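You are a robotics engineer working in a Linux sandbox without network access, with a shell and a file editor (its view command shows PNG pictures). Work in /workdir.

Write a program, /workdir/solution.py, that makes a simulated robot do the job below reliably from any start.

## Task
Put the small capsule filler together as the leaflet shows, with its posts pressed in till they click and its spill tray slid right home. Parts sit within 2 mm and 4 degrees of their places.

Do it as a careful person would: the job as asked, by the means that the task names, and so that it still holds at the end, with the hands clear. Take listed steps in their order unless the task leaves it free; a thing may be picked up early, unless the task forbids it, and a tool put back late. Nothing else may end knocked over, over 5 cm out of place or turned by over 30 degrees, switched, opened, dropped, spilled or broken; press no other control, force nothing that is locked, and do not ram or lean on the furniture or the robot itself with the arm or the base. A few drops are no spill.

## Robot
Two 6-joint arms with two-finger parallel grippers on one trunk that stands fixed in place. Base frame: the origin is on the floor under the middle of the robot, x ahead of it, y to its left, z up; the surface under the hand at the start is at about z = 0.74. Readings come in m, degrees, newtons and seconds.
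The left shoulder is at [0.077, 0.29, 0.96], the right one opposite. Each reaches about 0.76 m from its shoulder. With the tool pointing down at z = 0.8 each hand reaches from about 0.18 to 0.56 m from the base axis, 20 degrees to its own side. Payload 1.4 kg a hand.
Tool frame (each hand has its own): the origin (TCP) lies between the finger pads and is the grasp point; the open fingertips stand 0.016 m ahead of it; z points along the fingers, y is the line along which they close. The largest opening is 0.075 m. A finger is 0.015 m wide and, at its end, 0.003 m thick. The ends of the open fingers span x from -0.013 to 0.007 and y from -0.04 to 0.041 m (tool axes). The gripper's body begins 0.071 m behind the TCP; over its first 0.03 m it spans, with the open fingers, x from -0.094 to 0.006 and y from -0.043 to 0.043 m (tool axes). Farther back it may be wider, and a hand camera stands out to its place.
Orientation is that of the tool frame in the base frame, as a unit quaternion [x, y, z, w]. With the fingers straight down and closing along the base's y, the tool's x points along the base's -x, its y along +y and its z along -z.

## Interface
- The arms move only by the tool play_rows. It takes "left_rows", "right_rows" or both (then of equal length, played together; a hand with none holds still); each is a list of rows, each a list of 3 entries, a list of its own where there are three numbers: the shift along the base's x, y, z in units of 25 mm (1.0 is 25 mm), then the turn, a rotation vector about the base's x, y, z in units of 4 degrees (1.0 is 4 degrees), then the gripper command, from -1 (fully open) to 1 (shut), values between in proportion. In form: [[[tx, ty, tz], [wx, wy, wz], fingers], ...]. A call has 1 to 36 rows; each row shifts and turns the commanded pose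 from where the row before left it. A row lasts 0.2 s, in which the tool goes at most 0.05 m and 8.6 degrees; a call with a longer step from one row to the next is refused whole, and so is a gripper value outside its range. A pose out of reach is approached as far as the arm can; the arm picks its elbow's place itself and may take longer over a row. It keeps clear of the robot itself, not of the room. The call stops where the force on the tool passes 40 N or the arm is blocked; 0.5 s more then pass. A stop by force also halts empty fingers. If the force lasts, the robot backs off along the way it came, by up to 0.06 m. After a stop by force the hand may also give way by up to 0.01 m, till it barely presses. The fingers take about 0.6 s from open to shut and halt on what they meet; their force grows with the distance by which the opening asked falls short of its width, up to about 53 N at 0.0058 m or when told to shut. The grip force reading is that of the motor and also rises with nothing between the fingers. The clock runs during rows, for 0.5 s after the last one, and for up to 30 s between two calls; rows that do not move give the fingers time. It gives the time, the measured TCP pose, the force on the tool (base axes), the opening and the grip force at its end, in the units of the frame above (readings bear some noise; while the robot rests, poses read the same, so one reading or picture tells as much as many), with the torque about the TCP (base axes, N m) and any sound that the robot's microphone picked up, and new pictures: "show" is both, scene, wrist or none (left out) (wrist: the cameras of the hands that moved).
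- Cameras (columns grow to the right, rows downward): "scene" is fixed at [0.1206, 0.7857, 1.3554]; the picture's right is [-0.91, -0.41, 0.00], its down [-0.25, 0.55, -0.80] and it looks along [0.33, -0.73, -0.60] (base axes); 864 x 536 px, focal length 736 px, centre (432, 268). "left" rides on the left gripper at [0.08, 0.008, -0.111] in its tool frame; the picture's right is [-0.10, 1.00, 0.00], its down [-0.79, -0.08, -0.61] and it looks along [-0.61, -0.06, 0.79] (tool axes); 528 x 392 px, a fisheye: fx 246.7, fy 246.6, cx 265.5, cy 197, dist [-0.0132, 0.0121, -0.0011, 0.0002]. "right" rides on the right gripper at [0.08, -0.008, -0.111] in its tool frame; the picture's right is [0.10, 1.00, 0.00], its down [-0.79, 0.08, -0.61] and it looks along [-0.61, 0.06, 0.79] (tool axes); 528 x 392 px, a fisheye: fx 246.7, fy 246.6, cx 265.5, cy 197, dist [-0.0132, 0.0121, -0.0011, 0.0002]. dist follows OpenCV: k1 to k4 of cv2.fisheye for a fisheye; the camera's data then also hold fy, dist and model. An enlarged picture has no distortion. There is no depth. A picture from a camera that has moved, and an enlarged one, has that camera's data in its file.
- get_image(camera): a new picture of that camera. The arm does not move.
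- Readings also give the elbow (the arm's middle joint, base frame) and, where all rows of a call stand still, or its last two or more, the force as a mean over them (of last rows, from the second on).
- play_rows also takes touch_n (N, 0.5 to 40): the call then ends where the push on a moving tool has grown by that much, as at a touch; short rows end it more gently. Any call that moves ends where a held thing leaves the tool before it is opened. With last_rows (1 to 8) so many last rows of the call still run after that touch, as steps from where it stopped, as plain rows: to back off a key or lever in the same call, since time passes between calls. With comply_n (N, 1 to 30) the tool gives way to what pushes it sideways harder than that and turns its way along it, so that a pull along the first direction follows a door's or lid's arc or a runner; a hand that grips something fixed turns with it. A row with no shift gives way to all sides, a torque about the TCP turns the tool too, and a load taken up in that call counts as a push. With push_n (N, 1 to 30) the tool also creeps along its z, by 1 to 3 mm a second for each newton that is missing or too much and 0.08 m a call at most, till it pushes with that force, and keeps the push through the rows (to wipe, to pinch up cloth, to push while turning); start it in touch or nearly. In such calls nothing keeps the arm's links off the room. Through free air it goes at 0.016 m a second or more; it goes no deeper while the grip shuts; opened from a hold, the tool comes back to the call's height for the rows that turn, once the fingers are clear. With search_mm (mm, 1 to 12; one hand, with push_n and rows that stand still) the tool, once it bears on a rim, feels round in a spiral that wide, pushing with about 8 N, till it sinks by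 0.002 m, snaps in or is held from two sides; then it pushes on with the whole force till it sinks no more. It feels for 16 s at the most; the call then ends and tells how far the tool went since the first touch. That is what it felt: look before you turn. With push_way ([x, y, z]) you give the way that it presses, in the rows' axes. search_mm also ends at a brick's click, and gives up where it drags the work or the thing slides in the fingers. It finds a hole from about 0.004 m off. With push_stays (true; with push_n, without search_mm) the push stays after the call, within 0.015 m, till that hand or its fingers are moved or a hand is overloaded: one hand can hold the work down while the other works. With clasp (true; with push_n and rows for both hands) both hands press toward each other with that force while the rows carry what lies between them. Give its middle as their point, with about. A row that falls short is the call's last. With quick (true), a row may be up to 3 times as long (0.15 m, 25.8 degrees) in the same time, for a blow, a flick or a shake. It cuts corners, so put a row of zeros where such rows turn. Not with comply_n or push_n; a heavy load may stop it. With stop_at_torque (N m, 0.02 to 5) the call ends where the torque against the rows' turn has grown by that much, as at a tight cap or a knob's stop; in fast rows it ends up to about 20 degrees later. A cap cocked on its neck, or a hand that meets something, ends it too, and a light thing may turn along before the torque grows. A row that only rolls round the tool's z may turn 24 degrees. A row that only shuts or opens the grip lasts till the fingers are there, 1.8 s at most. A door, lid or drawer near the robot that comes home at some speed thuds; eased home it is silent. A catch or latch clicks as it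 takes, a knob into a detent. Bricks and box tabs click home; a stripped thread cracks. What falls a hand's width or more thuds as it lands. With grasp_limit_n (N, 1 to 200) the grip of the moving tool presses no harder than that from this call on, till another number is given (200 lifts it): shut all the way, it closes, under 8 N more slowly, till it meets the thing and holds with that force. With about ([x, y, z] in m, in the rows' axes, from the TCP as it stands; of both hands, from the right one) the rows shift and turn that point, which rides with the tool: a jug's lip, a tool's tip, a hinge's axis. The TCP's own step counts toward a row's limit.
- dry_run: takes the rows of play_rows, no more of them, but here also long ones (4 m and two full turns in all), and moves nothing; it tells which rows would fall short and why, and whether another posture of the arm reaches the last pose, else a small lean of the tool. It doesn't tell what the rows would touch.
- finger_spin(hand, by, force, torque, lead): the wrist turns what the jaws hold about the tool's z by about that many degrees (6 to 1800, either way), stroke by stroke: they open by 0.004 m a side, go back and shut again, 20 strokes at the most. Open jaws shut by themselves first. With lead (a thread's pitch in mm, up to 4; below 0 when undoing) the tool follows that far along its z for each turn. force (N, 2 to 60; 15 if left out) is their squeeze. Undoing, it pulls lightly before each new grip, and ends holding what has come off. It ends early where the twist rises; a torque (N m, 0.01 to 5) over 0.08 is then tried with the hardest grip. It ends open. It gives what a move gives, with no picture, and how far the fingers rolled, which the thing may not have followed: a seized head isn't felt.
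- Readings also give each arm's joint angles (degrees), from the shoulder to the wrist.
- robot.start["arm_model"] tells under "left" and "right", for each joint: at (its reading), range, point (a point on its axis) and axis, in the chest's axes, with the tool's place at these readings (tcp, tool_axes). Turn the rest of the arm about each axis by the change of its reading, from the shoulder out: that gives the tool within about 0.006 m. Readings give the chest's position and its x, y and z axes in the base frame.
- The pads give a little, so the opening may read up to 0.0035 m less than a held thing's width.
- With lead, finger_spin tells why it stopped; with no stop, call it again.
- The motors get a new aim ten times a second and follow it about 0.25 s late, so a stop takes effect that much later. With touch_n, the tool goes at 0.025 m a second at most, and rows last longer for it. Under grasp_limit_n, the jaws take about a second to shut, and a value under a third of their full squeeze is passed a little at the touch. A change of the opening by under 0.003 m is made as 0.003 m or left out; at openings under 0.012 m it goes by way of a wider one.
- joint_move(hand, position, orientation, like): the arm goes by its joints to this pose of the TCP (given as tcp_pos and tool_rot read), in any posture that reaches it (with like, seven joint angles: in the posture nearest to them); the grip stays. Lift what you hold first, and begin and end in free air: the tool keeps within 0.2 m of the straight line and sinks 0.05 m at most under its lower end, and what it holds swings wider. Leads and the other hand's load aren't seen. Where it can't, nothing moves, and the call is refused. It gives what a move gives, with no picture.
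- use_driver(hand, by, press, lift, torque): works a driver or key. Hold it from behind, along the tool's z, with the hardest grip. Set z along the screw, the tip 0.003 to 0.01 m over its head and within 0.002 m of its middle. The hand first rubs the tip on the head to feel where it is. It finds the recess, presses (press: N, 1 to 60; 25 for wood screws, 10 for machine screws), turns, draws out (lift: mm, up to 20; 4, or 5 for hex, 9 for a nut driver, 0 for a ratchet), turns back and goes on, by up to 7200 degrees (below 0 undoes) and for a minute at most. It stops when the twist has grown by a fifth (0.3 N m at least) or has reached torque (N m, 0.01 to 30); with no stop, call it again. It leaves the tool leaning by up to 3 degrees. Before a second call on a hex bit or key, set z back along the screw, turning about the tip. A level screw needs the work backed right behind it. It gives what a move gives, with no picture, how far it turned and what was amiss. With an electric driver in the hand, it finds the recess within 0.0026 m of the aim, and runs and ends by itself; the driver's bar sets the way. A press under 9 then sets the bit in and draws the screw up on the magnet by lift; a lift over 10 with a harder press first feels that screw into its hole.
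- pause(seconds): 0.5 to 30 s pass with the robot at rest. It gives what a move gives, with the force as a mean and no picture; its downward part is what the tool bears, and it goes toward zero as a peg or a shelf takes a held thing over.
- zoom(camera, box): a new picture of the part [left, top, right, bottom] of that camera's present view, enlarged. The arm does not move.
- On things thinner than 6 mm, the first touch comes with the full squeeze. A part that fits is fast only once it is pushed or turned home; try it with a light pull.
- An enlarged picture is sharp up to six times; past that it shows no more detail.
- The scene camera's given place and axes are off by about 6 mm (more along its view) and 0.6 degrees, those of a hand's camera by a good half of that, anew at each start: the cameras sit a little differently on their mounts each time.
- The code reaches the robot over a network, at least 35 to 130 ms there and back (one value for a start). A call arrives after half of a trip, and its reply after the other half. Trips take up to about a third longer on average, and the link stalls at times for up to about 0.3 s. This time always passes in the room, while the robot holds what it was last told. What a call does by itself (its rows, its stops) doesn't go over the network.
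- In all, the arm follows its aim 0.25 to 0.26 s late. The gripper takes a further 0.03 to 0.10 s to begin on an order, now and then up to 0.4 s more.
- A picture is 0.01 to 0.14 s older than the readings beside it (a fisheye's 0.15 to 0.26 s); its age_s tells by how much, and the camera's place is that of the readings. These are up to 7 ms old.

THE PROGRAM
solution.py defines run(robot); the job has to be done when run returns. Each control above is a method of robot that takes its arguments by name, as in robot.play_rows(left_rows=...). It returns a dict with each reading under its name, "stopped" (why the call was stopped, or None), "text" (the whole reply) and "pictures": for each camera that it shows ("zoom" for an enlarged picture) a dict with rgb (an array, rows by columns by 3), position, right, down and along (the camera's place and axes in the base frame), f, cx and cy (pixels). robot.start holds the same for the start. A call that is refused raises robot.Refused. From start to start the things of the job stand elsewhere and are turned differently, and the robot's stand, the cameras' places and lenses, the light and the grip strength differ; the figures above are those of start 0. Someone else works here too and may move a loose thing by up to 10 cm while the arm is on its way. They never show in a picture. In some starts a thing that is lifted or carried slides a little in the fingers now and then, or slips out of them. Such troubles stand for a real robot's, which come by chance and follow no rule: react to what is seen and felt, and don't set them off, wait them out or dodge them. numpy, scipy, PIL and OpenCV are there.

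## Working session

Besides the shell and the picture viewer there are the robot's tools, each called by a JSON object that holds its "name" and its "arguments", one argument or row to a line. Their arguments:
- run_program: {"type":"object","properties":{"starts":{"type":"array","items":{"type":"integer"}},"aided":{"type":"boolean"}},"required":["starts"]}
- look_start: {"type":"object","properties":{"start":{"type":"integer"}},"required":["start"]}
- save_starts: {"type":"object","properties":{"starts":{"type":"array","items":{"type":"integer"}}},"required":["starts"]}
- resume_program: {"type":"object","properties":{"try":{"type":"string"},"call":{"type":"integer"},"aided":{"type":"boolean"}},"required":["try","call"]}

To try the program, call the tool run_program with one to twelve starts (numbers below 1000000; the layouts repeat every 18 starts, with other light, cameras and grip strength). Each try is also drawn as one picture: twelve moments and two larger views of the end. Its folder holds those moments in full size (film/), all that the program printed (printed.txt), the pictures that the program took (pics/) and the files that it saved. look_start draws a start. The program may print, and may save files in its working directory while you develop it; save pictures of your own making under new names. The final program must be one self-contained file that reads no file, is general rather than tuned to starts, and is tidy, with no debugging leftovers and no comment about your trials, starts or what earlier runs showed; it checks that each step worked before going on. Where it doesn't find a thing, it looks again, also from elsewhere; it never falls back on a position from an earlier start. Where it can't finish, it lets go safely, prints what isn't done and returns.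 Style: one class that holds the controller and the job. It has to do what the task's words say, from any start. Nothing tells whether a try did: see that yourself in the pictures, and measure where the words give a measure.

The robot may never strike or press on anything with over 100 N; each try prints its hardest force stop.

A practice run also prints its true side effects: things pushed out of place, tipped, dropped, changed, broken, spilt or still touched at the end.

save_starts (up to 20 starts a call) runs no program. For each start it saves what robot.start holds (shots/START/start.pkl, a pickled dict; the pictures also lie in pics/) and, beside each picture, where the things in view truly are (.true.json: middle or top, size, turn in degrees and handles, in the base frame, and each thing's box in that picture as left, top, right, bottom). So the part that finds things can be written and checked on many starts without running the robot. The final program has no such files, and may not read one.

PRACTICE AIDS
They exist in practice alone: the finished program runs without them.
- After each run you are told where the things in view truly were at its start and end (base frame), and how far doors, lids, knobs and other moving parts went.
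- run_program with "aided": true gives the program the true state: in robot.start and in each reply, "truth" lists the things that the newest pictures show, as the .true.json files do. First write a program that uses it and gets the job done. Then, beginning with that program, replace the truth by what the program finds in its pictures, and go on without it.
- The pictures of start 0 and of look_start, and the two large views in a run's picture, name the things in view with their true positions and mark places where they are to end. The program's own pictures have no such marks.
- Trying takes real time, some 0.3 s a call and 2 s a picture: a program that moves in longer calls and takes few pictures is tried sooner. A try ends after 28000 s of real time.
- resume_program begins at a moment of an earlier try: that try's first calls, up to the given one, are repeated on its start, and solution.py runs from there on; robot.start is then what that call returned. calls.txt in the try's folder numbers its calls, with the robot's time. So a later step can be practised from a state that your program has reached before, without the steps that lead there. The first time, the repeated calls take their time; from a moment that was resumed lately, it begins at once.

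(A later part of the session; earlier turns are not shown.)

```bash
cd /workdir/dev; ls -la; wc -l vis.py shapes.py arms.py job.py; cat drops.py; cat build.py; cat sm.sh
```

```text
total 708
drwxr-xr-x 4 agent agent   4096 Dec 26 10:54 .
drwxr-xr-x 9 agent agent   4096 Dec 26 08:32 ..
drwxr-xr-x 2 agent agent   4096 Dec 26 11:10 __pycache__
-rw-r--r-- 1 agent agent   8670 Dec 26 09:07 arms.py
-rw-r--r-- 1 agent agent    612 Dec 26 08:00 build.py
-rw-r--r-- 1 agent agent 101291 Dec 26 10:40 build_049.py
-rwxr-xr-x 1 agent agent    152 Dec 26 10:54 c.sh
-rw-r--r-- 1 agent agent 148587 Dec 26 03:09 cal0.pkl
-rw-r--r-- 1 agent agent   2034 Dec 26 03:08 cal0.py
-rw-r--r-- 1 agent agent   1758 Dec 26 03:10 cal1.py
-rw-r--r-- 1 agent agent   2002 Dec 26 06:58 collect.py
-rw-r--r-- 1 agent agent   1130 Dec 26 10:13 crowd.py
-rw-r--r-- 1 agent agent   7267 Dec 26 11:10 debug.py
-rw-r--r-- 1 agent agent   3144 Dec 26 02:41 dlib.py
-rw-r--r-- 1 agent agent    268 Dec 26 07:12 drops.py
-rw-r--r-- 1 agent agent    374 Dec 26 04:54 ed.py
-rw-r--r-- 1 agent agent   3962 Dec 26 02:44 fit0.py
-rw-r--r-- 1 agent agent    863 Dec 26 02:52 geo1.py
-rw-r--r-- 1 agent agent   3297 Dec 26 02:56 geo2.py
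-rw-r--r-- 1 agent agent   3177 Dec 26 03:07 geo3.py
-rw-r--r-- 1 agent agent  98822 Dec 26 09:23 good_038.py
-rw-r--r-- 1 agent agent    324 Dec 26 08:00 head.txt
-rw-r--r-- 1 agent agent  64795 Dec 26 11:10 job.py
-rw-r--r-- 1 agent agent   1790 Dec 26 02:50 kin.py
-rw-r--r-- 1 agent agent   3284 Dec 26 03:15 models.py
-rw-r--r-- 1 agent agent    939 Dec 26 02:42 mont.py
-rw-r--r-- 1 agent agent    508 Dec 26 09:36 moved.py
-rw-r--r-- 1 agent agent    434 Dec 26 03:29 off.py
drwxr-xr-x 2 agent agent   4096 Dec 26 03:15 old
-rw-r--r-- 1 agent agent   1687 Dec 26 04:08 pf.py
-rw-r--r-- 1 agent agent    783 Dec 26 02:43 rect.py
-rw-r--r-- 1 agent agent   9845 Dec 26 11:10 shapes.py
-rwxr-xr-x 1 agent agent    270 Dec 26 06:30 sm.sh
-rw-r--r-- 1 agent agent   1348 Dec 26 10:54 stage.py
-rw-r--r-- 1 agent agent    753 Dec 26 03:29 t1.py
-rw-r--r-- 1 agent agent   1032 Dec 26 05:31 t10.py
-rw-r--r-- 1 agent agent    777 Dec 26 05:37 t11.py
-rw-r--r-- 1 agent agent   1112 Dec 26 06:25 t12.py
-rw-r--r-- 1 agent agent    302 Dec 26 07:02 t13.py
-rw-r--r-- 1 agent agent   2937 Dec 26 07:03 t14.py
-rw-r--r-- 1 agent agent   1276 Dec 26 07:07 t15.py
-rw-r--r-- 1 agent agent    755 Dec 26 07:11 t16.py
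-rw-r--r-- 1 agent agent    556 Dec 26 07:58 t17.py
-rw-r--r-- 1 agent agent    986 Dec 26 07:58 t18.py
-rw-r--r-- 1 agent agent    576 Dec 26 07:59 t19.py
-rw-r--r-- 1 agent agent   2055 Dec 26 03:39 t2.py
-rw-r--r-- 1 agent agent    699 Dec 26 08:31 t20.py
-rw-r--r-- 1 agent agent   2388 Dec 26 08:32 t21.py
-rw-r--r-- 1 agent agent   1400 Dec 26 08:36 t22.py
-rw-r--r-- 1 agent agent    476 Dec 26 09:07 t23.py
-rw-r--r-- 1 agent agent    811 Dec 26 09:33 t24.py
-rw-r--r-- 1 agent agent    545 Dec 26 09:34 t25.py
-rw-r--r-- 1 agent agent    983 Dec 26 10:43 t26.py
-rw-r--r-- 1 agent agent   1339 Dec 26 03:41 t3.py
-rw-r--r-- 1 agent agent    885 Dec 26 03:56 t4.py
-rw-r--r-- 1 agent agent    990 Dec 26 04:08 t5.py
-rw-r--r-- 1 agent agent   1760 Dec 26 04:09 t6.py
-rw-r--r-- 1 agent agent    991 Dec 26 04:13 t7.py
-rw-r--r-- 1 agent agent    833 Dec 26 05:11 t8.py
-rw-r--r-- 1 agent agent    821 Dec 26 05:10 t9.py
-rw-r--r-- 1 agent agent    504 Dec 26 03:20 v.py
-rw-r--r-- 1 agent agent  22521 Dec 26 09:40 vis.py
-rw-r--r-- 1 agent agent  13038 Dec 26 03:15 vis_old.py
-rw-r--r-- 1 agent agent    142 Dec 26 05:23 whole.py
-rw-r--r-- 1 agent agent    568 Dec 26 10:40 z.py
   461 vis.py
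   162 shapes.py
   160 arms.py
  1125 job.py
  1908 total
import sys; sys.path.insert(0,'/workdir/dev')
from debug import *
@guard
def run(robot):
    s=Debug(robot); s.keep=1; s.rng=np.random.default_rng(int(os.getcwd().split('start')[-1])); s.drops=dict(tray=.3,post=.5,spacer=.5,plate=.5,tamper=.8)
    whole(s,s.assemble)
import re,ast,sys
parts=[open('/workdir/dev/%s.py'%n).read() for n in('vis','shapes','arms','job')]
head=open('/workdir/dev/head.txt').read()
text=head+'\n\n'.join(re.sub(r'^from \w+ import \*\n\n','',p) for p in parts)
text=text[:text.index('    def trace(self')].rstrip()+'\n\n\ndef run(robot):\n    Job(robot).run()\n'
text=re.sub(r'^ *self\.trace\(.*\n','',text,flags=re.M).replace('self.say(','print(')
assert 'trace' not in text
ast.parse(text); open(sys.argv[1] if len(sys.argv)>1 else '/workdir/solution.py','w').write(text)
print(len(text.splitlines()),'lines; longest',max(map(len,text.splitlines())))
#!/bin/bash
# summary of a run: sm.sh 029
for d in /workdir/runs/$1_start*; do echo "== $(basename $d)"; grep -E "TROUBLE|DROPPED|STUCK|VERDICT|FAILED|SAY|Error|relay|stopped|thud|reply" $d/log.txt | grep -v "'heard': 'snap'}" | cut -c1-${2:-170} | head -${3:-14}; done
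```

```bash
cd /workdir/dev; cat job.py
```

```text
from arms import *

TABLE = 0.74
TRAY_FLOOR = TABLE + 4 * MM
Trouble = RuntimeError
SMALL = {"post": ("racked post", "standing post", "lying post"), "spacer": ("spacer", "lying spacer")}
BULKY = ("spill tray", "blue plate", "yellow plate", "red plate", "tamper")
AWKWARD = 9
ROLLS = (0, 55, -55)


class Job:
    def __init__(self, robot):
        self.robot = robot
        self.left, self.right = self.arms = [make_arm(robot.start, side) for side in ("left", "right")]
        self.kinds = all_kinds()
        self.things, self.sightings, self.checked, self.pickups = [], [], [], []
        self.base, self.site, self.base_lost, self.last_seen = None, None, False, {}
        self.noted, self.misses, self.clicked = 0, 0, False
        self.steps = self.leaflet()
        self.read(robot.start)

    # ---- moving

    def read(self, reply):
        self.reply = reply
        self.clicked |= any(sound in str(reply.get("heard")) for sound in ("snap", "click"))
        for arm in self.arms:
            arm.joints = read_joints(arm, reply)
            arm.gap = reply[arm.side + "_finger_gap"] / MM
            arm.aim = arm.joints if arm.aim is None else arm.aim

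    def tool(self, arm):
        return forward(arm, arm.joints + arm.offsets)[0]

    def play(self, arm, aims, hold=1):
        """Send joint aims as rows."""
        fingers, rows = float(np.clip(1 - 2 * arm.opening / WIDEST, -1, 1)), []
        for joints in aims:
            step = difference(forward(arm, joints)[0], forward(arm, arm.aim)[0])
            count = int(max(np.linalg.norm(step[:3]) / 0.048, np.linalg.norm(step[3:]) / (8.3 * DEG))) + 1
            rows += [[(step[:3] / count / 0.025).tolist(), (step[3:] / count / (4 * DEG)).tolist(), fingers]] * count
            arm.aim = joints
        rows += [[[0, 0, 0], [0, 0, 0], fingers]] * hold
        for first in range(0, len(rows), 36):
            self.read(self.robot.play_rows(**{arm.side + "_rows": rows[first:first + 36]}))
            reasons = [self.reply["stopped"]] + [text for key, text in self.reply.items() if "out of reach" in key]
            if any(reasons):
                arm.barred += [forward(arm, arm.aim + arm.offsets)[0]] * any(reasons[1:])
                arm.aim, arm.adrift = arm.joints, True
                raise Trouble(f"the {arm.side} arm stopped: {next(filter(None, reasons))}")
        if self.has_dropped(arm):
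            raise Trouble(f"the {arm.held.kind.name} slipped out of the fingers")

    def has_dropped(self, arm):
        return arm.held is not None and arm.gap < arm.held.gap - 3

    def route(self, arm, targets, pace):
        """Joint readings, one for each row, along straight lines through the targets."""
        joints, route = arm.joints + arm.offsets, []
        for target in (eased(arm, target) for target in targets):
            if target is None:
                raise Trouble(f"a place is out of the {arm.side} arm's reach")
            start, end = forward(arm, joints)[0], solve(arm, target)[0]
            length = np.linalg.norm(target[:3, 3] - start[:3, 3])
            count = int(1.4 * max(length / (pace * MM), np.abs(end - joints).max() / (min(8, 0.4 * pace) * DEG))) + 1
            for share in (1 - np.cos(np.arange(1, count + 1) / count * np.pi)) / 2:
                between = joints + share * (end - joints)
                frame = pose(start[:3, 3] + share * (target[:3, 3] - start[:3, 3]), forward(arm, between)[0][:3, :3])
                exact, miss = solve(arm, frame, between)
                route.append(np.clip((exact if miss < MM else between) - arm.offsets, arm.limits[0] + 2 * DEG, arm.limits[1] - 2 * DEG))
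            joints = end
        return route

    def follow(self, arm, route, force=(0, 0, 0), hold=1):
        """Lead the joints along a route, ahead by what their friction and the wanted force (one, or one a row) take."""
        forces = np.broadcast_to(force, (len(route), 3)) + (UP * arm.held.kind.weight if arm.held else 0)
        last, sense, aims = arm.joints.copy(), np.zeros(6), []
        for joints, push in zip(route, forces):
            moving = np.abs(joints - last) > 0.1 * DEG
            sense[moving], last[moving] = np.sign(joints - last)[moving], joints[moving]
            aims.append(joints + arm.bias + sense * arm.friction + forward(arm, joints + arm.offsets)[1][:3].T @ push / STIFFNESS)
        self.play(arm, aims, hold)
        return sense

    def move(self, arm, *targets, pace=30):
        """A move through free air, from which the arm learns its friction and sag, or after a stop what it is told."""
        arm.parked = False
        start, route = arm.joints, self.route(arm, targets, pace)
        sense = self.follow(arm, route, hold=2)
        if arm.adrift:
            arm.aim, arm.adrift = arm.aim + arm.joints - route[-1], False
        elif not (arm.held and arm.held.kind.weight > 2):
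            lag = np.clip(route[-1] - arm.joints, -DEG, DEG) * (np.abs(route[-1] - start) > DEG)
            arm.bias = np.clip(arm.bias + 0.35 * lag, -1.5 * DEG, 1.5 * DEG)
            arm.friction = np.clip(arm.friction + 0.1 * lag * sense, 0.3 * FRICTION, 3 * FRICTION)

    def slide(self, arm, *targets, pace=4, force=(0, 0, 0)):
        """A slow move that may touch things."""
        self.follow(arm, self.route(arm, targets, pace), force)

    def trim(self, arm, point, goal, within=0.45):
        """Turn the wrist till a dip would take a point of the tool to a goal.

        A joint at rest moves only in jerks, so each try shakes it loose and lets it settle at a corrected aim."""
        tries, bias = np.zeros(6), arm.bias.copy()
        for attempt in range(9):
            place, levers = swing(arm, point)
            levers = levers * (SHOULDER | WRIST)
            wanted = np.linalg.solve(levers.T @ levers + np.diag(np.where(SHOULDER, 0, 0.04 ** 2)), levers.T @ (goal - place))
            wrong = WRIST & (np.abs(wanted) * np.linalg.norm(levers, axis=0) > within * (1 + attempt / 10) * MM)
            self.trace("trim", attempt, (wanted * np.linalg.norm(levers, axis=0) / MM)[3:5])
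            if not wrong.any():
                arm.bias = bias.clip(-1.5 * DEG, 1.5 * DEG)
                return
            aim = np.where(wrong, arm.joints + bias + wanted.clip(-2 * DEG, 2 * DEG), arm.aim)
            self.play(arm, [aim + wrong * shake for shake in SHAKE])
            tries += wrong
            bias = np.clip(bias + wrong * (aim - arm.joints - bias).clip(-DEG, DEG) / tries.clip(1, 3), -2 * DEG, 2 * DEG)

    def dip(self, arm, point, depth):
        """Lower a point of the tool by a depth (mm) with the shoulder alone, whose jerks keep to one line."""
        angle = -depth * MM / swing(arm, point)[1][2, SHOULDER]
        start = np.where(SHOULDER, arm.joints + arm.bias + np.sign(angle) * arm.friction, arm.aim)
        self.play(arm, [start + SHOULDER * angle * share for share in np.linspace(0, 1, 6)[1:]])

    def open(self, arm, opening):
        arm.opening = opening
        self.play(arm, [], hold=4)

    def other(self, arm):
        return self.left if arm is self.right else self.right

    def park(self, *arms):
        for arm in arms:
            if not arm.parked:
                tool = self.tool(arm)
                place = (arm.points[0] + arm.shift)[:2] + (0.22, 0.06 * np.sign(arm.points[0, 1]))
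                self.move(arm, raised(tool, max(0, 0.87 - tool[2, 3]) / MM), pose((*place, 0.97), pointing(bearing(arm, place) / DEG)))
                arm.parked = True

    def distances(self, part, frame, ignore=()):
        """How far (mm) a shape at a frame is from each of the things near it."""
        middle, radius = size_of(part)
        return [distance(part, frame, thing.shape, thing.frame) for thing in self.things if all(thing is not other for other in ignore)
                and apart(carry(frame, middle), thing.frame[:3, 3]) < radius + thing.radius + 25]

    def cost(self, arm, tool, hand, ignore=()):
        """How awkward a pose is, for the arm's reach and for what stands round the hand."""
        effort = strain(arm, tool)
        if effort == np.inf:
            return effort
        over_floor = (carry(tool, hand.points[hand.points[:, 2] < -10 * MM])[:, 2].min() - TRAY_FLOOR) / MM
        effort += min(3, strain(arm, raised(tool, 45))) / 3
        return effort + 3 * np.exp(-np.array([over_floor] + self.distances(hand, tool, ignore)) / 3).sum()

    def travel(self, arm, target, low=30):
        """Go to a pose by the lowest way that is clear, with the other arm out of the way."""
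        self.park(self.other(arm))
        start, hand = self.tool(arm), hand_shape(max(arm.gap, arm.opening))
        bodies = [(hand, np.eye(4))] + ([(arm.held.shape, arm.held.grip)] if arm.held else [])

        def room(tool):
            return min(min([(carry(tool @ grip, part.points)[:, 2].min() - TABLE) / MM + 18 - low] + self.distances(part, tool @ grip))
                       for part, grip in bodies)

        wanted, ways = min(18, room(start), room(target)) - 1.5, []
        for lift in (None, 0, 15, 30, 50, 70, 90):
            height = max(start[2, 3], target[2, 3]) / MM + (lift or 0)
            way = [] if lift is None else [raised(end, height - end[2, 3] / MM) for end in (start, target) if height > end[2, 3] / MM + 1]
            if all(eased(arm, frame) is not None for frame in way):
                ways.append((min(room(forward(arm, joints + arm.offsets)[0]) for joints in self.route(arm, way + [target], 22)), way))
                if ways[-1][0] >= wanted:
                    break
        self.move(arm, *max(ways, key=lambda way: way[0])[1], target, pace=20 if arm.held else 30)

    # ---- looking

    def look(self, arm, points, screened=True):
        """An enlarged view of some points, without what lies behind the fingers or, if screened, behind the assembly."""
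        tool = self.tool(arm)
        box = zoom_box(arm.lens, carry(inverse(tool @ arm.mount), points))
        bare = make_view(self.robot.zoom(camera=arm.side, box=box)["pictures"]["zoom"], tool @ arm.mount)
        view = covered(bare, finger_shape(arm.gap), tool)
        view.bare, view.screens = bare, self.known("base") * screened
        self.trace("zoom", view, points)
        return view

    def view_pose(self, arm, centre, height, roll=0, lean=0):
        """A pose, at most this high (mm) and as near to the wish as the arm allows, whose camera shows a place."""
        options, hand = [], hand_shape(arm.opening)
        for slant in (0, 10, 20, 30, 40):
            for scale in (1, 0.8, 0.6, 1.6):
                for less_roll in (1, 0.5):
                    tool = pose((0, 0, 0), pointing(bearing(arm, centre) / DEG + roll * less_roll, slant))
                    sight = tool[:3, :3] @ (-np.sin(14 * DEG), 0, np.cos(14 * DEG))
                    camera = tool[:3, :3] @ arm.mount[:3, 3]
                    lift = max(height * scale, min(height, 100)) * MM
                    tool[:3, 3] = centre + sight * (lift + camera[2]) / sight[2] - camera
                    outward = (tool[:3, 3] - arm.points[0] - arm.shift)[:2]
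                    tool[:2, 3] += unit(outward) * max(0, 0.21 - np.linalg.norm(outward))
                    options.append((abs(slant - lean) / 10 + 6 * abs(1 - scale) + 3 * (1 - less_roll), tool))
        for _, tool in sorted(options, key=lambda option: option[0]):
            if strain(arm, tool) < 2.5 and min(self.distances(hand, tool) + [99]) > 14:
                return tool
        raise Trouble(f"the {arm.side} camera can't be brought over a place")

    def point_camera(self, arm, centre, *outlook):
        """Bring the hand's camera over a place, or as near to that as the arm will go."""
        try:
            self.travel(arm, self.view_pose(arm, centre, *outlook))
        except Trouble as trouble:
            self.recover(trouble)

    def fits(self, arm, view, sort, frame, reach, yaws, cell, tries=4, share=1.0):
        """The fits of a loose thing of a sort in a view that reach a share of the score that proves it, best first."""
        known = sum(sighting.arm is arm for sighting in self.sightings)
        prior = spread(8, 2.5, sort.slack, 5) if known > 5 else spread(10, 6, 2.5, 4) if known > 2 else spread(12, 10, 5, 5)
        enough = sort.good + 0.12 if self.last_seen and sort.part not in ("base", "post") else 0
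        needed = sort.good * share * max(0.75, 1 - 0.06 * self.misses)
        if sort.name == "lying post":
            found = streaks(view, carry(frame, size_of(sort.shape)[0]), reach, tries)
            fits = [self.fit_streak(view, sort, score, place, yaw) for score, place, yaw in found if score > needed]
        else:
            fits = search(view, sort.shape, frame, reach, yaws if sort.period else [0], prior, cell, tries, enough)
        self.trace("fits", sort.name, view, sort.shape, fits)
        for step in self.steps:
            if step.done and step.name == sort.part:
                fits = [fit for fit in fits if apart(carry(fit.frame, size_of(sort.shape)[0]), (self.base.frame @ step.home)[:3, 3]) > 16]
        plain = sort.part == "spacer" or sort.name == "standing post"
        return [fit for fit in fits if fit.score > needed and (not plain or weakest_side(view, sort.shape, fit.frame) > 0.7 * needed)]

    def fit_streak(self, view, sort, score, place, yaw):
        """A lying post mirrors what is round it. So its streak of light finds it, its edges tell which end is which,
        and what lies under it gives its height and slope."""
        pixel, fits = project(view, place), []
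        along, slopes = (np.arange(1, POST_LENGTH, 2) - POST_LENGTH / 2) * MM, np.arange(-24, 25) * DEG
        radii = np.where(np.abs(np.arange(1, POST_LENGTH, 2) - PIN - COLLAR / 2) < 2, 6, 4) * MM
        for axes in (turn(UP * yaw), turn(UP * (yaw + np.pi))):
            for _ in range(2):
                heights = (self.ground(place - np.outer(along, axes[:, 0])) + radii - np.outer(np.sin(slopes), along)).max(1)
                place = on_plane(view, pixel, heights.min())
            middle = pose(place, axes @ turn((0, slopes[heights.argmin()] - np.pi / 2, 0)))
            starts = [middle @ pose(UP * (shift - POST_LENGTH / 2) * MM) for shift in (-8, -4, 0, 4, 8)]
            fits += [refine([(view, sort.shape)], start, spread(3, 1, 1.5, 2)) for start in starts]
        return Record(**{**vars(best_fit(fits)), "score": score})

    def ground(self, places):
        """The height of the low things, or else of the table, under each of some places."""
        points = (places[:, None] * (1, 1, 0) + np.outer(TABLE + np.arange(0.5, 30) * MM, UP)).reshape(-1, 3)
        under = [hidden(points, points[0] + 99 * UP, thing.shape, thing.frame) for thing in self.things if not thing.kind.lies]
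        return TABLE + np.any(under, 0).reshape(len(places), -1).sum(1) % 30 * MM

    def sweep(self, arm, name, centre, reach, height):
        """Look from high up for a big thing within reach (mm) of a place, and note it."""
< truncated lines 256-832 >
...        self.base.frame = flat_pose(*place[:2], TABLE, heading(stood))
            if self.watch_base(arm, 110):
                return
            self.base.frame = stood
        self.misses += 1
        raise Trouble("the base was not found")

    def watch(self, arm, reach=0):
        """See both the held part and the base, searching farther for the base if it has moved."""
        view = self.watch_held(arm)
        if not any(self.watch_base(arm, each, views=[view]) for each in (reach, 30, 110)):
            raise Trouble("the base is not where it stood")

    def offset(self, arm, seat):
        """Where the held part is (mm, degrees) from a seat, along the base's axes."""
        return difference(inverse(self.base.frame) @ self.tool(arm) @ arm.held.grip, seat) / UNITS

    def over(self, arm, seat, height):
        """The tool's pose that has the held part a height (mm) over a seat."""
        return self.base.frame @ raised(seat, height) @ inverse(arm.held.grip)

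    def bring(self, step):
        """Carry the held part over the best of its seats; gives that seat."""
        arm, held = step.arm, step.arm.held
        hand = hand_shape(min(held.opening, held.gap + 12))
        self.watch_held(arm)
        for _ in range(4):
            price, frame = self.best_place(arm, held, held.grip, hand, [(price, self.base.frame @ seat) for price, seat in step.seats])
            self.trace("bring", price)
            if price > 3 * AWKWARD or self.base_is_astray():
                break
            seat, step.offered = inverse(self.base.frame) @ frame, True
            hover = self.over(arm, seat, step.entry - seat[2, 3] / MM + 20)
            aside = hover[:3, :3] @ (-30, 22, 0) * (MM, MM, 0) * ("plate" in step.name)
            self.travel(arm, pose(aside) @ hover)
            self.watch(arm, 16)
            if apart(self.over(arm, seat, 0)[:3, 3], hover[:3, 3]) < 12 and not self.base_is_astray():
                return seat
        raise Trouble(f"the {step.name} can't be brought to its place")

    def offer(self, arm, seat, entry, depth):
        """Line the held part up just over a height (mm) above its seat, and dip it to a depth below that."""
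        for _ in range(3):
            self.move(arm, *(self.over(arm, seat, entry + more) for more in (12, 4.5)), pace=5)
            self.watch(arm)
            if (np.abs(self.offset(arm, seat) - (0, 0, entry + 4.5, 0, 0, 0)) < (4, 4, 2.5, 2.2, 2.2, 2.2)).all():
                break
        self.trim(arm, arm.held.grip[:3, 3], (self.base.frame @ raised(seat, entry - 0.5))[:3, 3])
        self.trace("lined up", entry, self.offset(arm, seat))
        self.dip(arm, arm.held.grip[:3, 3], self.offset(arm, seat)[2] - entry + depth)
        self.trace("dipped", entry, self.offset(arm, seat))

    def lower(self, arm, seat, height, pace=2.5):
        self.slide(arm, self.over(arm, seat, height), pace=pace)
        self.trace("lowered", height, self.offset(arm, seat))

    def wiggle(self, arm, force):
        """Push (N) while the wrist circles a little."""
        angles = np.arange(12) * np.pi / 3
        circles = np.c_[np.zeros((12, 3)), np.cos(angles), np.sin(angles), np.sin(angles / 2)] * DEG
        self.follow(arm, [*(arm.joints + circles), arm.joints], force)

    def thread(self, arm, seat, entry):
        """Lower the held part into or onto its guides, which it meets at a height (mm) over its seat."""
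        for along, across in ((0, 0), (0, 0), (1.3, 0), (-1.3, 0), (0, 1), (0, -1), (2.6, 0), (-2.6, 0)):
            axes = self.base.frame[:3, :3].T @ turn(UP * heading(self.tool(arm)))
            aim = pose(axes @ (along, across, 0) * MM) @ seat
            self.offer(arm, aim, entry, 4)
            self.lower(arm, aim, entry - 8)
            if self.offset(arm, seat)[2] > entry - 4:
                self.wiggle(arm, -3 * UP)
                self.lower(arm, aim, entry - 8)
            self.watch(arm)
            if self.offset(arm, seat)[2] < entry - 4 and np.abs(self.offset(arm, seat)[:2]).max() < 3.5:
                arm.held.guided = True
                return
            self.trace("STUCK", self.offset(arm, seat))
            self.move(arm, raised(self.tool(arm), np.clip(entry + 11 - self.offset(arm, seat)[2], 8, 25)), pace=5)
        raise Trouble(f"the {arm.held.kind.name} does not go in")

    def feed(self, arm, seat):
        """Lay the spill tray's far edge on the base, and push it into the mouth of its rails."""
        for across in (0, 0, 1.2, -1.2, 0, 2.2, -2.2):
            aim = pose((across * MM, 0, 0)) @ seat
            self.offer(arm, aim, 0, 1.5)
            arm.held.guided = True
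            for again in (True, False):
                self.slide(arm, self.over(arm, pose((0, 15 * MM, 0)) @ aim, -2), pace=2)
                if self.offset(arm, seat)[1] > 10 or not again:
                    break
                self.wiggle(arm, 2 * self.base.frame[:3, 1] - UP)
            self.watch(arm)
            _, depth, height = self.offset(arm, seat)[:3]
            self.trace("fed", self.offset(arm, seat))
            if depth > 9 and height < 3:
                return
            self.slide(arm, pose(-self.base.frame[:3, 1] * (depth + 4) * MM) @ self.tool(arm), pace=3)
            arm.held.guided = False
            self.move(arm, raised(self.tool(arm), 11), pace=5)
        raise Trouble("the spill tray missed its rails")

    def press(self, arm, seat):
        """Push a post down, harder each time, till it clicks. One that is held from the side is left to be taken again."""
        ramp = np.r_[np.linspace(0.2, 1, 9), 1, 1, 0.6, 0.3, 0.1, 0]
        for force in (24, 29, 34):
            if self.clicked or arm.held.kind.lies:
                return
            self.follow(arm, [arm.joints] * len(ramp), np.outer(ramp, -UP * force))
            self.trace("pressed", force, self.offset(arm, seat), self.clicked)
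            if self.offset(arm, seat)[2] < -4 and not self.clicked:
                arm.held.guided = False
                raise Trouble("the post gave way without a click")

    def settle(self, arm, seat):
        """Lead a part down its guides, jiggling it where it binds."""
        for depth in (1, -1, -3):
            self.lower(arm, seat, depth, 4)
            if self.offset(arm, seat)[2] < 3.5:
                return
            self.wiggle(arm, -3 * UP)

    def slide_in(self, arm, seat):
        """Push the spill tray along its rails till it meets the back stop."""
        for beyond in range(8):
            goal = min(self.offset(arm, seat)[1] + 24, 2 + beyond / 2)
            self.slide(arm, self.over(arm, pose((0, goal * MM, 0)) @ seat, -1), pace=3)
            self.watch(arm, 12)
            self.trace("slid", self.offset(arm, seat))
            if goal > 2 and self.offset(arm, seat)[1] > -0.7:
                return

    def inspect(self, step):
        """Look for a part in its guides; gives the thing, or None if it is not there. Its offset from home is noted."""
        arm, sort = step.arm, self.kinds[step.name]
        for outlook in (None, (85, 0, 15), (85, 45, 15), (85, -45, 15)):
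            home = self.base.frame @ step.home
            if outlook:
                arm.opening = WIDEST
                self.point_camera(arm, carry(home, size_of(sort.shape)[0]), *outlook)
            elif apart(self.tool(arm)[:3, 3], home[:3, 3]) > 70:
                continue
            if not any(self.watch_base(arm, reach, [(sort.shape, home)]) for reach in (12, 110)):
                continue
            home, way = self.base.frame @ step.home, self.base.frame[:3, :3] @ step.way * MM
            view = self.look(arm, np.vstack([extent(sort.shape, pose(way * out) @ home, 6) for out in (0, step.run)]))
            prior = spread(0.4, 0.4, 1.5, 1)
            prior[:3, :3] += 9 * np.outer(way, way)
            fits = [refine([(view, sort.shape)], pose(way * out) @ home, prior, 1.5) for out in np.arange(0, step.run + 2, 3)]
            fit = max(fits, key=lambda fit: fit.score * (fit.count > 35))
            self.trace("fits", "set " + step.name, view, sort.shape, [fit])
            step.offset = difference(inverse(self.base.frame) @ fit.frame, step.home) / UNITS
            if fit.score > 0.85 * sort.good and fit.count > 35 and step.offset[:3] @ step.way > -3.5:
                self.trace("lies", step.offset)
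                thing = self.note(step.name, fit.frame, fit.score)
                self.forget(thing)
                thing.guided = step.offset[:3] @ step.way < step.run - 3
                return thing
        if self.base_lost:
            raise Trouble("the base is not where it stood")
        return None

    def leaflet(self):
        """The steps in their order. A part meets its guides at the height entry and runs along them to its home (mm)."""
        def step(name, arm, place, entry, yaws, lifts=(0,), play=1.8):
            home = pose(np.array(place) * MM)
            seats = [(abs(yaw) / 200 * (len(yaws) > 2) + lift / 20, raised(home, lift) @ flat_pose(0, 0, 0, (yaw + 90 * (len(yaws) > 2)) * DEG))
                     for yaw in yaws for lift in lifts]
            return Record(name=name, arm=arm, home=home, entry=entry, seats=seats, way=UP, run=entry - place[2], play=play,
                          offered=False, dropped=False, done=False)

        spill = step("spill tray", self.left, (0, 0.25, BASE_TOP), BASE_TOP, [0], play=1.0)
        spill.seats, spill.way, spill.run = [(0, pose((0, -58 * MM, 0)) @ spill.home)], np.array([0, -1, 0]), 48
        steps, height, any_way = [spill], BASE_TOP + COLLAR + SPACER_LENGTH, range(-150, 181, 30)
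        steps += [step("post", self.left, (x, y, BASE_TOP - PIN), BASE_TOP, any_way, play=0.7) for x, y in POST_PLACES]
        steps += [step("spacer", self.left, (x, y, BASE_TOP + COLLAR), POST_TOP, any_way, (0, 22, 42)) for x, y in POST_PLACES]
        for colour, thickness in (("blue", 9), ("yellow", 9), ("red", 12)):
            steps.append(step(colour + " plate", self.right, (0, 0, height), POST_TOP, (0, 180)))
            height += thickness
        return steps + [step("tamper", self.right, (0, 0, height - TAMPER_PINS), height, (0, 180), play=2.8)]

    def lead_in(self, step, thing):
        """Get hold of a step's part in its guides, taking it where it already is or bringing it there; gives its seat."""
        arm = step.arm
        if thing:
            grip = self.approach(arm, thing, [(0, thing.frame)])
            if not (grip and self.take(arm, thing, grip)):
                raise Trouble(f"the {step.name} could not be taken again")
            if thing.guided:
                self.watch(arm)
                return step.home @ flat_pose(0, 0, 0, heading(self.tool(arm) @ thing.grip) - heading(self.base.frame)) if not thing.kind.period else step.home
            self.move(arm, raised(self.tool(arm), 15), pace=6)
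        elif not arm.held:
            if self.base_is_astray():
                self.place_base()
            self.fetch(step)
        seat = self.bring(step)
        if step.name == "spill tray":
            self.feed(arm, seat)
            return step.home
        self.thread(arm, seat, step.entry - seat[2, 3] / MM)
        return seat

    def is_home(self, step):
        return step.offset[:3] @ step.way < step.play and np.abs(step.offset[3:5]).max() < 3

    def update_base(self):
        """Give the base the shape that it has with the finished parts on it."""
        self.base.shape = self.base.kind.shape
        for step in self.steps:
            if step.done:
                self.base.shape = joined(self.base.shape, self.kinds[step.name].shape, step.home[:3, 3] / MM)

    def install(self, step):
        """Carry out one step of the leaflet and see that the part sits as it should, trying again where it doesn't."""
        arm, self.clicked, self.misses, driven = step.arm, False, 0, 0
        drive = {"spill tray": self.slide_in, "post": self.press}.get(step.name, self.settle)
        self.update_base()
        for attempt in range(12):
            try:
                thing = None
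                if self.base_lost:
                    self.find_base(arm)
                if step.offered and not arm.held:
                    thing = self.inspect(step)
                    step.offered = thing is not None
                    step.done = step.offered and self.is_home(step) and (step.name != "post" or driven > 2) or step.name == "post" and self.clicked
                if step.done:
                    return
                drive(arm, self.lead_in(step, thing))
                driven += 1
                self.release(arm, max(30, POST_TOP + 12 - (carry(self.tool(arm), PINCH)[2] - TABLE) / MM))
            except (Trouble, self.robot.Refused) as trouble:
                self.recover(trouble)
                if arm.held and attempt % 2:
                    self.persist(lambda: self.put_down(arm, self.free_places(arm.held)))
        raise Trouble(f"the {step.name} could not be fitted")

    def check_spill_tray(self):
        """While it can still be reached, see that the spill tray has stayed home."""
        step = self.steps[0]
        step.done = False
        self.update_base()
        if self.inspect(step) and not self.is_home(step):
            self.install(step)
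        step.done = True

    def persist(self, action):
        for attempt in range(3):
            try:
                return action()
            except (Trouble, self.robot.Refused) as trouble:
                self.recover(trouble)
        raise Trouble("the work could not be set up")

    def assemble(self):
        self.persist(self.survey)
        self.trace("save", "survey")
        self.persist(self.place_base)
        self.work()

    def work(self):
        for step in self.steps:
            if not step.done:
                self.trace("save", "step%d" % [each is step for each in self.steps].index(True))
                if step.name == "blue plate":
                    self.persist(self.check_spill_tray)
                self.install(step)
        self.update_base()

    def leave(self):
        """Lay down whatever is still held and take both hands clear."""
        for arm in self.arms:
            for _ in range(3):
                try:
                    if arm.held:
                        self.put_down(arm, self.free_places(arm.held))
                    self.park(arm)
                except (Trouble, self.robot.Refused) as trouble:
                    self.recover(trouble)

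    def run(self):
        try:
            self.assemble()
        except (Trouble, self.robot.Refused) as trouble:
            print("Giving up:", trouble)
        self.leave()
        missing = [step.name for step in self.steps if not step.done]
        print("Not fitted: " + ", ".join(missing) if missing else "The capsule filler is put together.")

    def trace(self, *details):
        pass

    def say(self, *words):
        self.trace("SAY", *words) if words[0] == "And:" else None
```

```bash
cd /workdir/dev; sed -n 254,560p job.py
```

```text
    def sweep(self, arm, name, centre, reach, height):
        """Look from high up for a big thing within reach (mm) of a place, and note it."""
        sort = self.kinds[name]
        size = size_of(sort.shape)[1]
        self.point_camera(arm, centre, height, ROLLS[self.misses % 3])
        view = self.look(arm, circle(centre, min(reach + size, 280)), False)
        for fit in self.fits(arm, view, sort, pose(centre), reach, range(0, sort.period, 3), max(2.5, size / 50), 5)[:1]:
            self.note(name, fit.frame, fit.score)

    def comb(self, arm, names, centre, close=False):
        """Note the small things of these sorts that lie round a place; a close look overrules those from afar."""
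        height, reach, cell = (70, 30, 0.7) if close else (170, 120, 1.0)
        self.point_camera(arm, centre, height, ROLLS[self.misses % 3])
        view = self.look(arm, circle(centre, reach + 1.5 * max(size_of(self.kinds[name].shape)[1] for name in names)), False)
        places, on_top = [centre], centre[2] > TABLE + 10 * MM
        if close:
            self.forget(*(thing for thing in self.known(*names) if apart(self.middle(thing), centre) < 12))
            self.checked.append(centre)
            places = [on_plane(view, project(view, centre), TRAY_FLOOR)] + places * int(on_top)
        for name in names:
            sort = self.kinds[name]
            screens = [(self.kinds[step.name].shape, self.base.frame @ step.home) for step in self.steps[1:] if step.done]
            screens += [(thing.shape, thing.frame) for thing in self.known(*BULKY, *["racked post"] * sort.lies, *["spacer"] * (sort.part == "post"))]
            screens += [(base.shape, base.frame) for base in self.known("base") if not on_top and sort.part == "spacer"]
            for screen in screens:
                view = covered(view, *screen)
            yaws = range(0, sort.period, int(120 / size_of(sort.shape)[1]) + 1)
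            for place in places:
                for fit in self.fits(arm, view, sort, pose(place) @ sort.rest, reach, yaws, cell, 4 if close else 7, 1 if close else 0.86):
                    self.note(name, fit.frame, fit.score).sure = close
            self.weed(names)

    def weed(self, names):
        """Forget sightings of small things that can't be right, and all but the best of those at one place."""
        kept, sockets = [], [socket.frame[:3, 3] for socket in self.known("socket")]
        for thing in sorted(self.known(*names), key=lambda thing: -thing.sure - thing.score + 0.08 * thing.kind.lies):
            place, racked = self.middle(thing), thing.kind.name == "racked post"
            taken = [self.middle(other) for other in kept] + self.checked * (not thing.sure) + sockets * ("spacer" in names)
            room = min(distance(thing.shape, thing.frame, card.shape, card.frame) for card in self.known("leaflet"))
            astray = racked and sockets and min(apart(place, socket) for socket in sockets) > 12
            if room < 0 or astray or self.is_ridge(thing) or any(apart(place, other) < 12 for other in taken):
                self.forget(thing)
            else:
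                kept.append(thing)

    def is_ridge(self, thing):
        """Whether what looks like a lying post runs along a tray's rim or a rail or edge of the base, which shine alike."""
        ends = carry(thing.frame, np.outer((PIN, POST_LENGTH - PIN), UP) * MM)
        outlines = [(tray.frame, TRAY_RIM) for tray in self.known("post tray", "plate tray")]
        outlines += [(base.frame, half) for base in self.known("base") for half in BASE_RIDGES]
        gaps = [np.abs((np.abs(carry(inverse(frame), ends)[:, :2]) / MM - half).max(1)).max() for frame, half in outlines]
        return thing.kind.name == "lying post" and min(gaps) < 6

    def haunts(self, centre):
        """Places at which to look for a thing: where it was, where it was taken, round about, and then all over the bench."""
        near = [centre + np.r_[shift, 0] * MM for shift in ((0, 0), (-70, 0), (50, 80), (50, -80), (-50, 120), (-50, -120))]
        far = [np.array((x, y, centre[2])) for x in (0.3, 0.48) for y in np.arange(-0.45, 0.46, 0.15)]
        on_top = [raised(base.frame, height)[:3, 3] for base in self.known("base") if self.steps[0].done for height in (BASE_TOP + 3,)]
        taken = [np.r_[place[:2], centre[2]] for place in self.pickups[-1:] if apart(place, centre) > 50]
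        return near[:1] + taken + sorted(near[1:] + on_top, key=lambda place: apart(place, centre)) + sorted(far, key=lambda place: apart(place, centre))

    def seek(self, arm, name, centre, reach=130, count=1):
        """The things of a sort that are known, after a search if these are fewer than a count."""
        names = SMALL.get(name, (name,))
        for k, place in enumerate(self.haunts(centre)):
            if len(self.known(*names)) >= count:
                break
            looker, before = self.nearer(arm, place), self.noted
            self.comb(looker, names, place) if name in SMALL else self.sweep(looker, name, place, reach, 160 if k else 255)
            for thing in self.known(*names) * (name in SMALL):
                if thing.number > before and thing.kind.name != "racked post":
                    self.check(arm, thing)
        if not self.known(*names):
            self.checked, self.misses = [], self.misses + 1
            raise Trouble(f"the {name} was not found")
        return self.known(*names)

    def check(self, arm, thing):
        """Look closely at the place of a small thing and note what is there in its stead; after many tries, pass it over."""
        place, before = self.middle(thing), self.noted
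        height = np.clip((thing.frame @ inverse(thing.kind.rest))[2, 3], TRAY_FLOOR, TABLE + 0.02)
        self.forget(thing)
        if thing.tries > 4:
            self.checked.append(place)
            return
        self.comb(self.nearer(arm, place), SMALL[thing.kind.part], np.r_[place[:2], height], True)
        for other in self.things:
            other.tries += thing.tries * (other.number > before)

    def nearer(self, arm, place):
        """An arm, or the other one if a place is too far for the first."""
        return arm if apart(place, arm.points[0]) < max(500, apart(place, self.other(arm).points[0])) else self.other(arm)

    def note(self, name, frame, score=1.0):
        sort = self.kinds[name]
        middle, radius = size_of(sort.shape)
        self.noted += 1
        thing = Record(kind=sort, shape=sort.shape, frame=frame, score=score, number=self.noted,
                       radius=radius + np.linalg.norm(middle) / MM, guided=False, sure=False, tries=0)
        self.things.append(thing)
        return thing

    def forget(self, *things):
        self.things = [thing for thing in self.things if all(thing is not other for other in things)]

    def known(self, *names):
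        return [thing for thing in self.things if thing.kind.name in names]

    def middle(self, thing):
        return carry(thing.frame, size_of(thing.shape)[0])

    def locate(self, arm, thing, reach=14, share=1.0):
        """Correct a thing's place from where the hand is now; false if it is not there."""
        radius = size_of(thing.shape)[1]
        view = self.look(arm, extent(thing.shape, thing.frame, reach + 4), thing is not self.base)
        fits = self.fits(arm, view, thing.kind, thing.frame, reach, range(-9, 10, 3), min(1.5, 0.4 + radius / 60), 3,
                         0.7 if thing.kind.name == "lying post" else share)
        if fits:
            thing.frame, thing.score = fits[0].frame, fits[0].score
        return bool(fits)

    # ---- learning where the hands truly are

    def sight(self, arm, fit, view, mark=None, height=TABLE):
        """Learn from a fit of the fingers, or of a marked thing that lies level."""
        tilt = 0.3 if height == TABLE else 0.8
        covariance = np.linalg.inv(fit.info * np.outer(UNITS, UNITS) + 1e-4 * np.eye(6))
        covariance += np.diag(np.square((0.7, 0.7, 0.7, tilt, tilt, 0.2) if mark else (0.1, 0.1, 0.1, 0.4, 0.4, 0.4)))
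        seen = inverse(view.camera) @ fit.frame
        self.sightings.append(Record(arm=arm, mark=mark, joints=arm.joints, seen=seen,
                                     frame=flat_pose(*fit.frame[:2, 3], height, heading(fit.frame)),
                                     weight=np.linalg.inv(np.linalg.cholesky(covariance))))
        errors = adjust(self.arms, self.sightings)
        self.trace("adjusted", np.array(errors).round(), arm.offsets / DEG, arm.shift / MM)
        frame = self.tool(arm) @ arm.mount @ seen
        return flat_pose(*frame[:2, 3], height, heading(frame))

    def find_fingers(self, arm):
        sights = []
        for opening in (18, WIDEST):
            self.open(arm, opening)
            view = self.look(arm, carry(self.tool(arm), block((-15, 20), (-58, 58), (-45, 25)).corners)).bare
            view.camera = arm.mount
            sights.append((view, finger_shape(arm.gap)))
        guesses = [pose(np.array([x, y, 0]) * MM) for x in range(-12, 13, 4) for y in range(-8, 9, 4)]
        fits = [refine(sights, guess, spread(5, 5, 0.4, 0.4), 2.5, np.eye(4)) for guess in guesses]
        fit = max(fits, key=lambda fit: fit.score)
        self.trace("fits", "fingers", *sights[0], [fit])
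        if fit.score > 0.5:
            self.sight(arm, fit, sights[0][0])

    def calibrate(self, arm, name, centre, views):
        """Find a thing that lies level at the height of a place and look at it from several sides: (height, roll, lean) each."""
        for view_height, roll, lean in views:
            thing = self.seek(arm, name, centre, 170)[0]
            self.point_camera(arm, self.middle(thing), view_height, roll, lean)
            view = self.look(arm, extent(thing.shape, thing.frame, 35), False)
            yaws = [flip + yaw for flip in ((0, 180) if name == "base" else (0,)) for yaw in range(-9, 10, 3)]
            fit = next(iter(self.fits(arm, view, thing.kind, thing.frame, 45, yaws, 2, 5)), None)
            if fit is None:
                self.forget(thing)
                continue
            own = [sighting.mark for sighting in self.sightings if sighting.arm is arm]
            moved = len(own) > 3 and thing.number in own and apart(fit.frame[:3, 3], thing.frame[:3, 3]) > 15
            if moved or abs(wrap(heading(fit.frame) - heading(thing.frame))) > 1:
                thing.number = self.noted = self.noted + 1
            thing.frame = self.sight(arm, fit, view, thing.number, centre[2])
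        return self.seek(arm, name, centre, 170)[0]

    def complete_rack(self, tray):
        """The posts stand in a row of sockets along one end of their tray: note all four at the end where some were seen."""
        seen = self.known("racked post")
        rows = [carry(tray.frame, np.array([(x, y, 4) for x in SOCKET_PLACES]) * MM) for y in (SOCKET_ROW, -SOCKET_ROW)]
        row = max(rows, key=lambda row: sum(apart(place, post.frame[:3, 3]) < 15 for place in row for post in seen))
        self.forget(*seen)
        for place in row:
            self.note("socket", pose(place))
            self.note("racked post", pose(place))
        self.weed(SMALL["spacer"])

    def survey_tray(self, arm, name, parts):
        """Find an arm's tray and the big parts on it, and calibrate the arm on the first of them; gives the floor's middle."""
        self.park(*self.arms)
        self.find_fingers(arm)
        tray = self.seek(arm, name, np.array([0.41, arm.points[0, 1], TABLE]), 160)[0]
        self.forget(tray)
        centre = np.r_[tray.frame[:2, 3], TRAY_FLOOR]
        self.calibrate(arm, parts[0], centre, [(160, 0, 0), (100, 70, 0), (100, -70, 0), (100, 0, 20), (100, 0, 0)])
        tray = self.seek(arm, name, np.r_[centre[:2], TABLE], 60)[0]
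        tray.frame = flat_pose(*tray.frame[:2, 3], TABLE, heading(tray.frame))
        for part in parts:
            self.seek(arm, part, centre, 170)
        return np.r_[tray.frame[:2, 3], TRAY_FLOOR]

    def survey(self):
        """Find the trays, the base and the loose parts, and calibrate both hands on them."""
        self.things = []
        plates = self.survey_tray(self.right, "plate tray", ("red plate", "yellow plate", "blue plate", "tamper"))
        posts = self.survey_tray(self.left, "post tray", ("spill tray",))
        self.last_seen = {step.name: posts if step.arm is self.left else plates for step in self.steps}
        self.note("leaflet", pose(np.r_[(plates + posts)[:2] / 2 + (0.23, 0), TABLE]))
        for x, y in ((-90, 100), (90, 100), (90, -100), (-90, -100)):
            self.comb(self.left, SMALL["spacer"] + ("racked post",), posts + np.array([x, y, 0]) * MM)
        self.complete_rack(self.known("post tray")[0])
        for arm in self.arms:
            self.base = self.calibrate(arm, "base", np.r_[(plates + posts)[:2] / 2, TABLE], [(75, 0, 0), (80, 60, 0), (80, -60, 0), (70, 0, 20)])

    # ---- taking and putting

    def stance(self, arm, sort, frame):
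        """Where a thing at a frame rests; a round thing is taken to face away from the arm."""
        stance = frame @ inverse(sort.rest)
        return stance if sort.period else stance @ flat_pose(0, 0, 0, bearing(arm, stance[:3, 3]) - heading(stance))

    def blindness(self, arm, tool, hand, thing, frame):
        """How badly the hand's camera would see the base and a thing just over a low seat at a frame."""
        base, tool = self.base, raised(tool, 8)
        place = carry(inverse(base.frame), frame[:3, 3]) / MM
        if thing is base or np.hypot(*place[:2]) > 75 or place[2] > BASE_TOP + 1:
            return 0
        eye = carry(tool, arm.mount[:3, 3])
        of_thing = hidden(carry(raised(frame, 14), thing.shape.points), eye, base.shape, base.frame, 2).mean()
        of_base = hidden(carry(base.frame, base.kind.shape.points), eye, Record(solids=hand.solids[:-1]), tool).mean()
        return 6 * of_thing + 40 * max(0, of_base - 0.45)

    def best_place(self, arm, thing, grip, hand, places, bound=np.inf):
        """The cheapest (cost, frame) of places, each a (cost, frame), for a thing held at a grip."""
        best = (bound, None)
        for price, frame in sorted(places, key=lambda place: place[0]):
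            tool = frame @ inverse(grip)
            price += self.cost(arm, tool, hand, [thing]) if price < best[0] else 0
            price += self.blindness(arm, tool, hand, thing, frame) if price < best[0] else 0
            best = (price, frame) if price < best[0] else best
        return best

    def plan(self, arm, thing, places, frame=None):
        """The (cost, grip) that best suits both the taking of a thing, where it is or at a frame, and one of its places."""
        stance = self.stance(arm, thing.kind, thing.frame if frame is None else frame)
        hands, options = {gap: hand_shape(gap) for gap in {gap for grip in thing.kind.grips for gap in (grip.opening, grip.width)}}, []
        for grip in thing.kind.grips:
            tool, closing = grip_pose(grip, stance), joined(hands[grip.opening], hands[grip.width], (0, 0, 0))
            options.append((grip.cost + self.cost(arm, tool, closing, [thing]), grip, tool))
        best = (np.inf, None)
        for price, grip, tool in sorted(options, key=lambda option: option[0]):
            if price < best[0]:
                hold = inverse(tool) @ stance @ thing.kind.rest
                more, place = self.best_place(arm, thing, hold, hands[grip.opening], places, best[0] - price)
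                best = best if place is None else (price + more, grip)
        return best

    def approach(self, arm, thing, places):
        """Hover over a thing and see that it is still there; gives the grip, or None if the thing is gone."""
        for _ in range(4):
            price, grip = self.plan(arm, thing, places)
            if price > 3 * AWKWARD:
                self.forget(thing)
                raise Trouble(f"there is no way to take the {thing.kind.name}")
            self.trace("grip", thing.kind.name, price, grip.heading, grip.lean)
            tool = grip_pose(grip, self.stance(arm, thing.kind, thing.frame))
            hover = (carry(thing.frame, thing.shape.points)[:, 2].max() - carry(tool, PINCH)[2]) / MM + 8
            arm.opening = grip.opening
            self.travel(arm, raised(tool, hover + 17))
            if not self.locate(arm, thing):
                return None
            truer = grip_pose(grip, self.stance(arm, thing.kind, thing.frame))
            if np.abs(difference(truer, tool) / UNITS).max() < 8:
                self.move(arm, raised(truer, hover), pace=12)
                return grip if self.locate(arm, thing, 6, 0.8) else None
        return None

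    def take(self, arm, thing, grip):
        """Go down round a thing and shut the fingers on it; false if they came up empty."""
        stance = self.stance(arm, thing.kind, thing.frame)
        tool, frame = grip_pose(grip, stance), stance @ thing.kind.rest
        self.move(arm, raised(tool, 3), pace=8)
        self.trim(arm, PINCH, carry(tool, PINCH), 1.5)
        for _ in range(3):
            height = difference(self.tool(arm), tool)[2] / MM
            if height > 1.2:
                self.dip(arm, PINCH, height + 0.3)
        self.trace("at grip", difference(self.tool(arm), tool) / UNITS)
        if "plate" in thing.kind.name and not thing.guided and difference(self.tool(arm), tool)[2] > 4 * MM:
            self.rise(arm)
            self.look_round(arm, thing)
            return False
        return self.shut(arm, thing, frame, grip)

    def look_round(self, arm, thing):
        """A finger has landed on something beside a thing: see where its neighbours are now."""
        for other in self.known(*BULKY):
            if other is not thing:
                self.forget(other)
                self.sweep(arm, other.kind.name, np.r_[other.frame[:2, 3], TRAY_FLOOR], 130, 200)

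    def shut(self, arm, thing, frame, grip):
        self.open(arm, 0)
        self.trace("gap", arm.gap, grip.width)
        if not max(5.3, grip.width - 3.6) < arm.gap < grip.width + 0.4:
            self.open(arm, grip.opening)
            self.rise(arm)
            return False
        pinched = carry(inverse(frame), carry(grip_pose(grip, frame @ inverse(thing.kind.rest)), PINCH))
        thing.grip, thing.gap, thing.opening = inverse(self.tool(arm)) @ frame, arm.gap, grip.opening
        thing.grip[1, 3] -= carry(thing.grip, pinched)[1]
        self.forget(thing)
        if thing.kind.name in ("racked post", "standing post"):
            thing.kind = self.kinds["post"]
```

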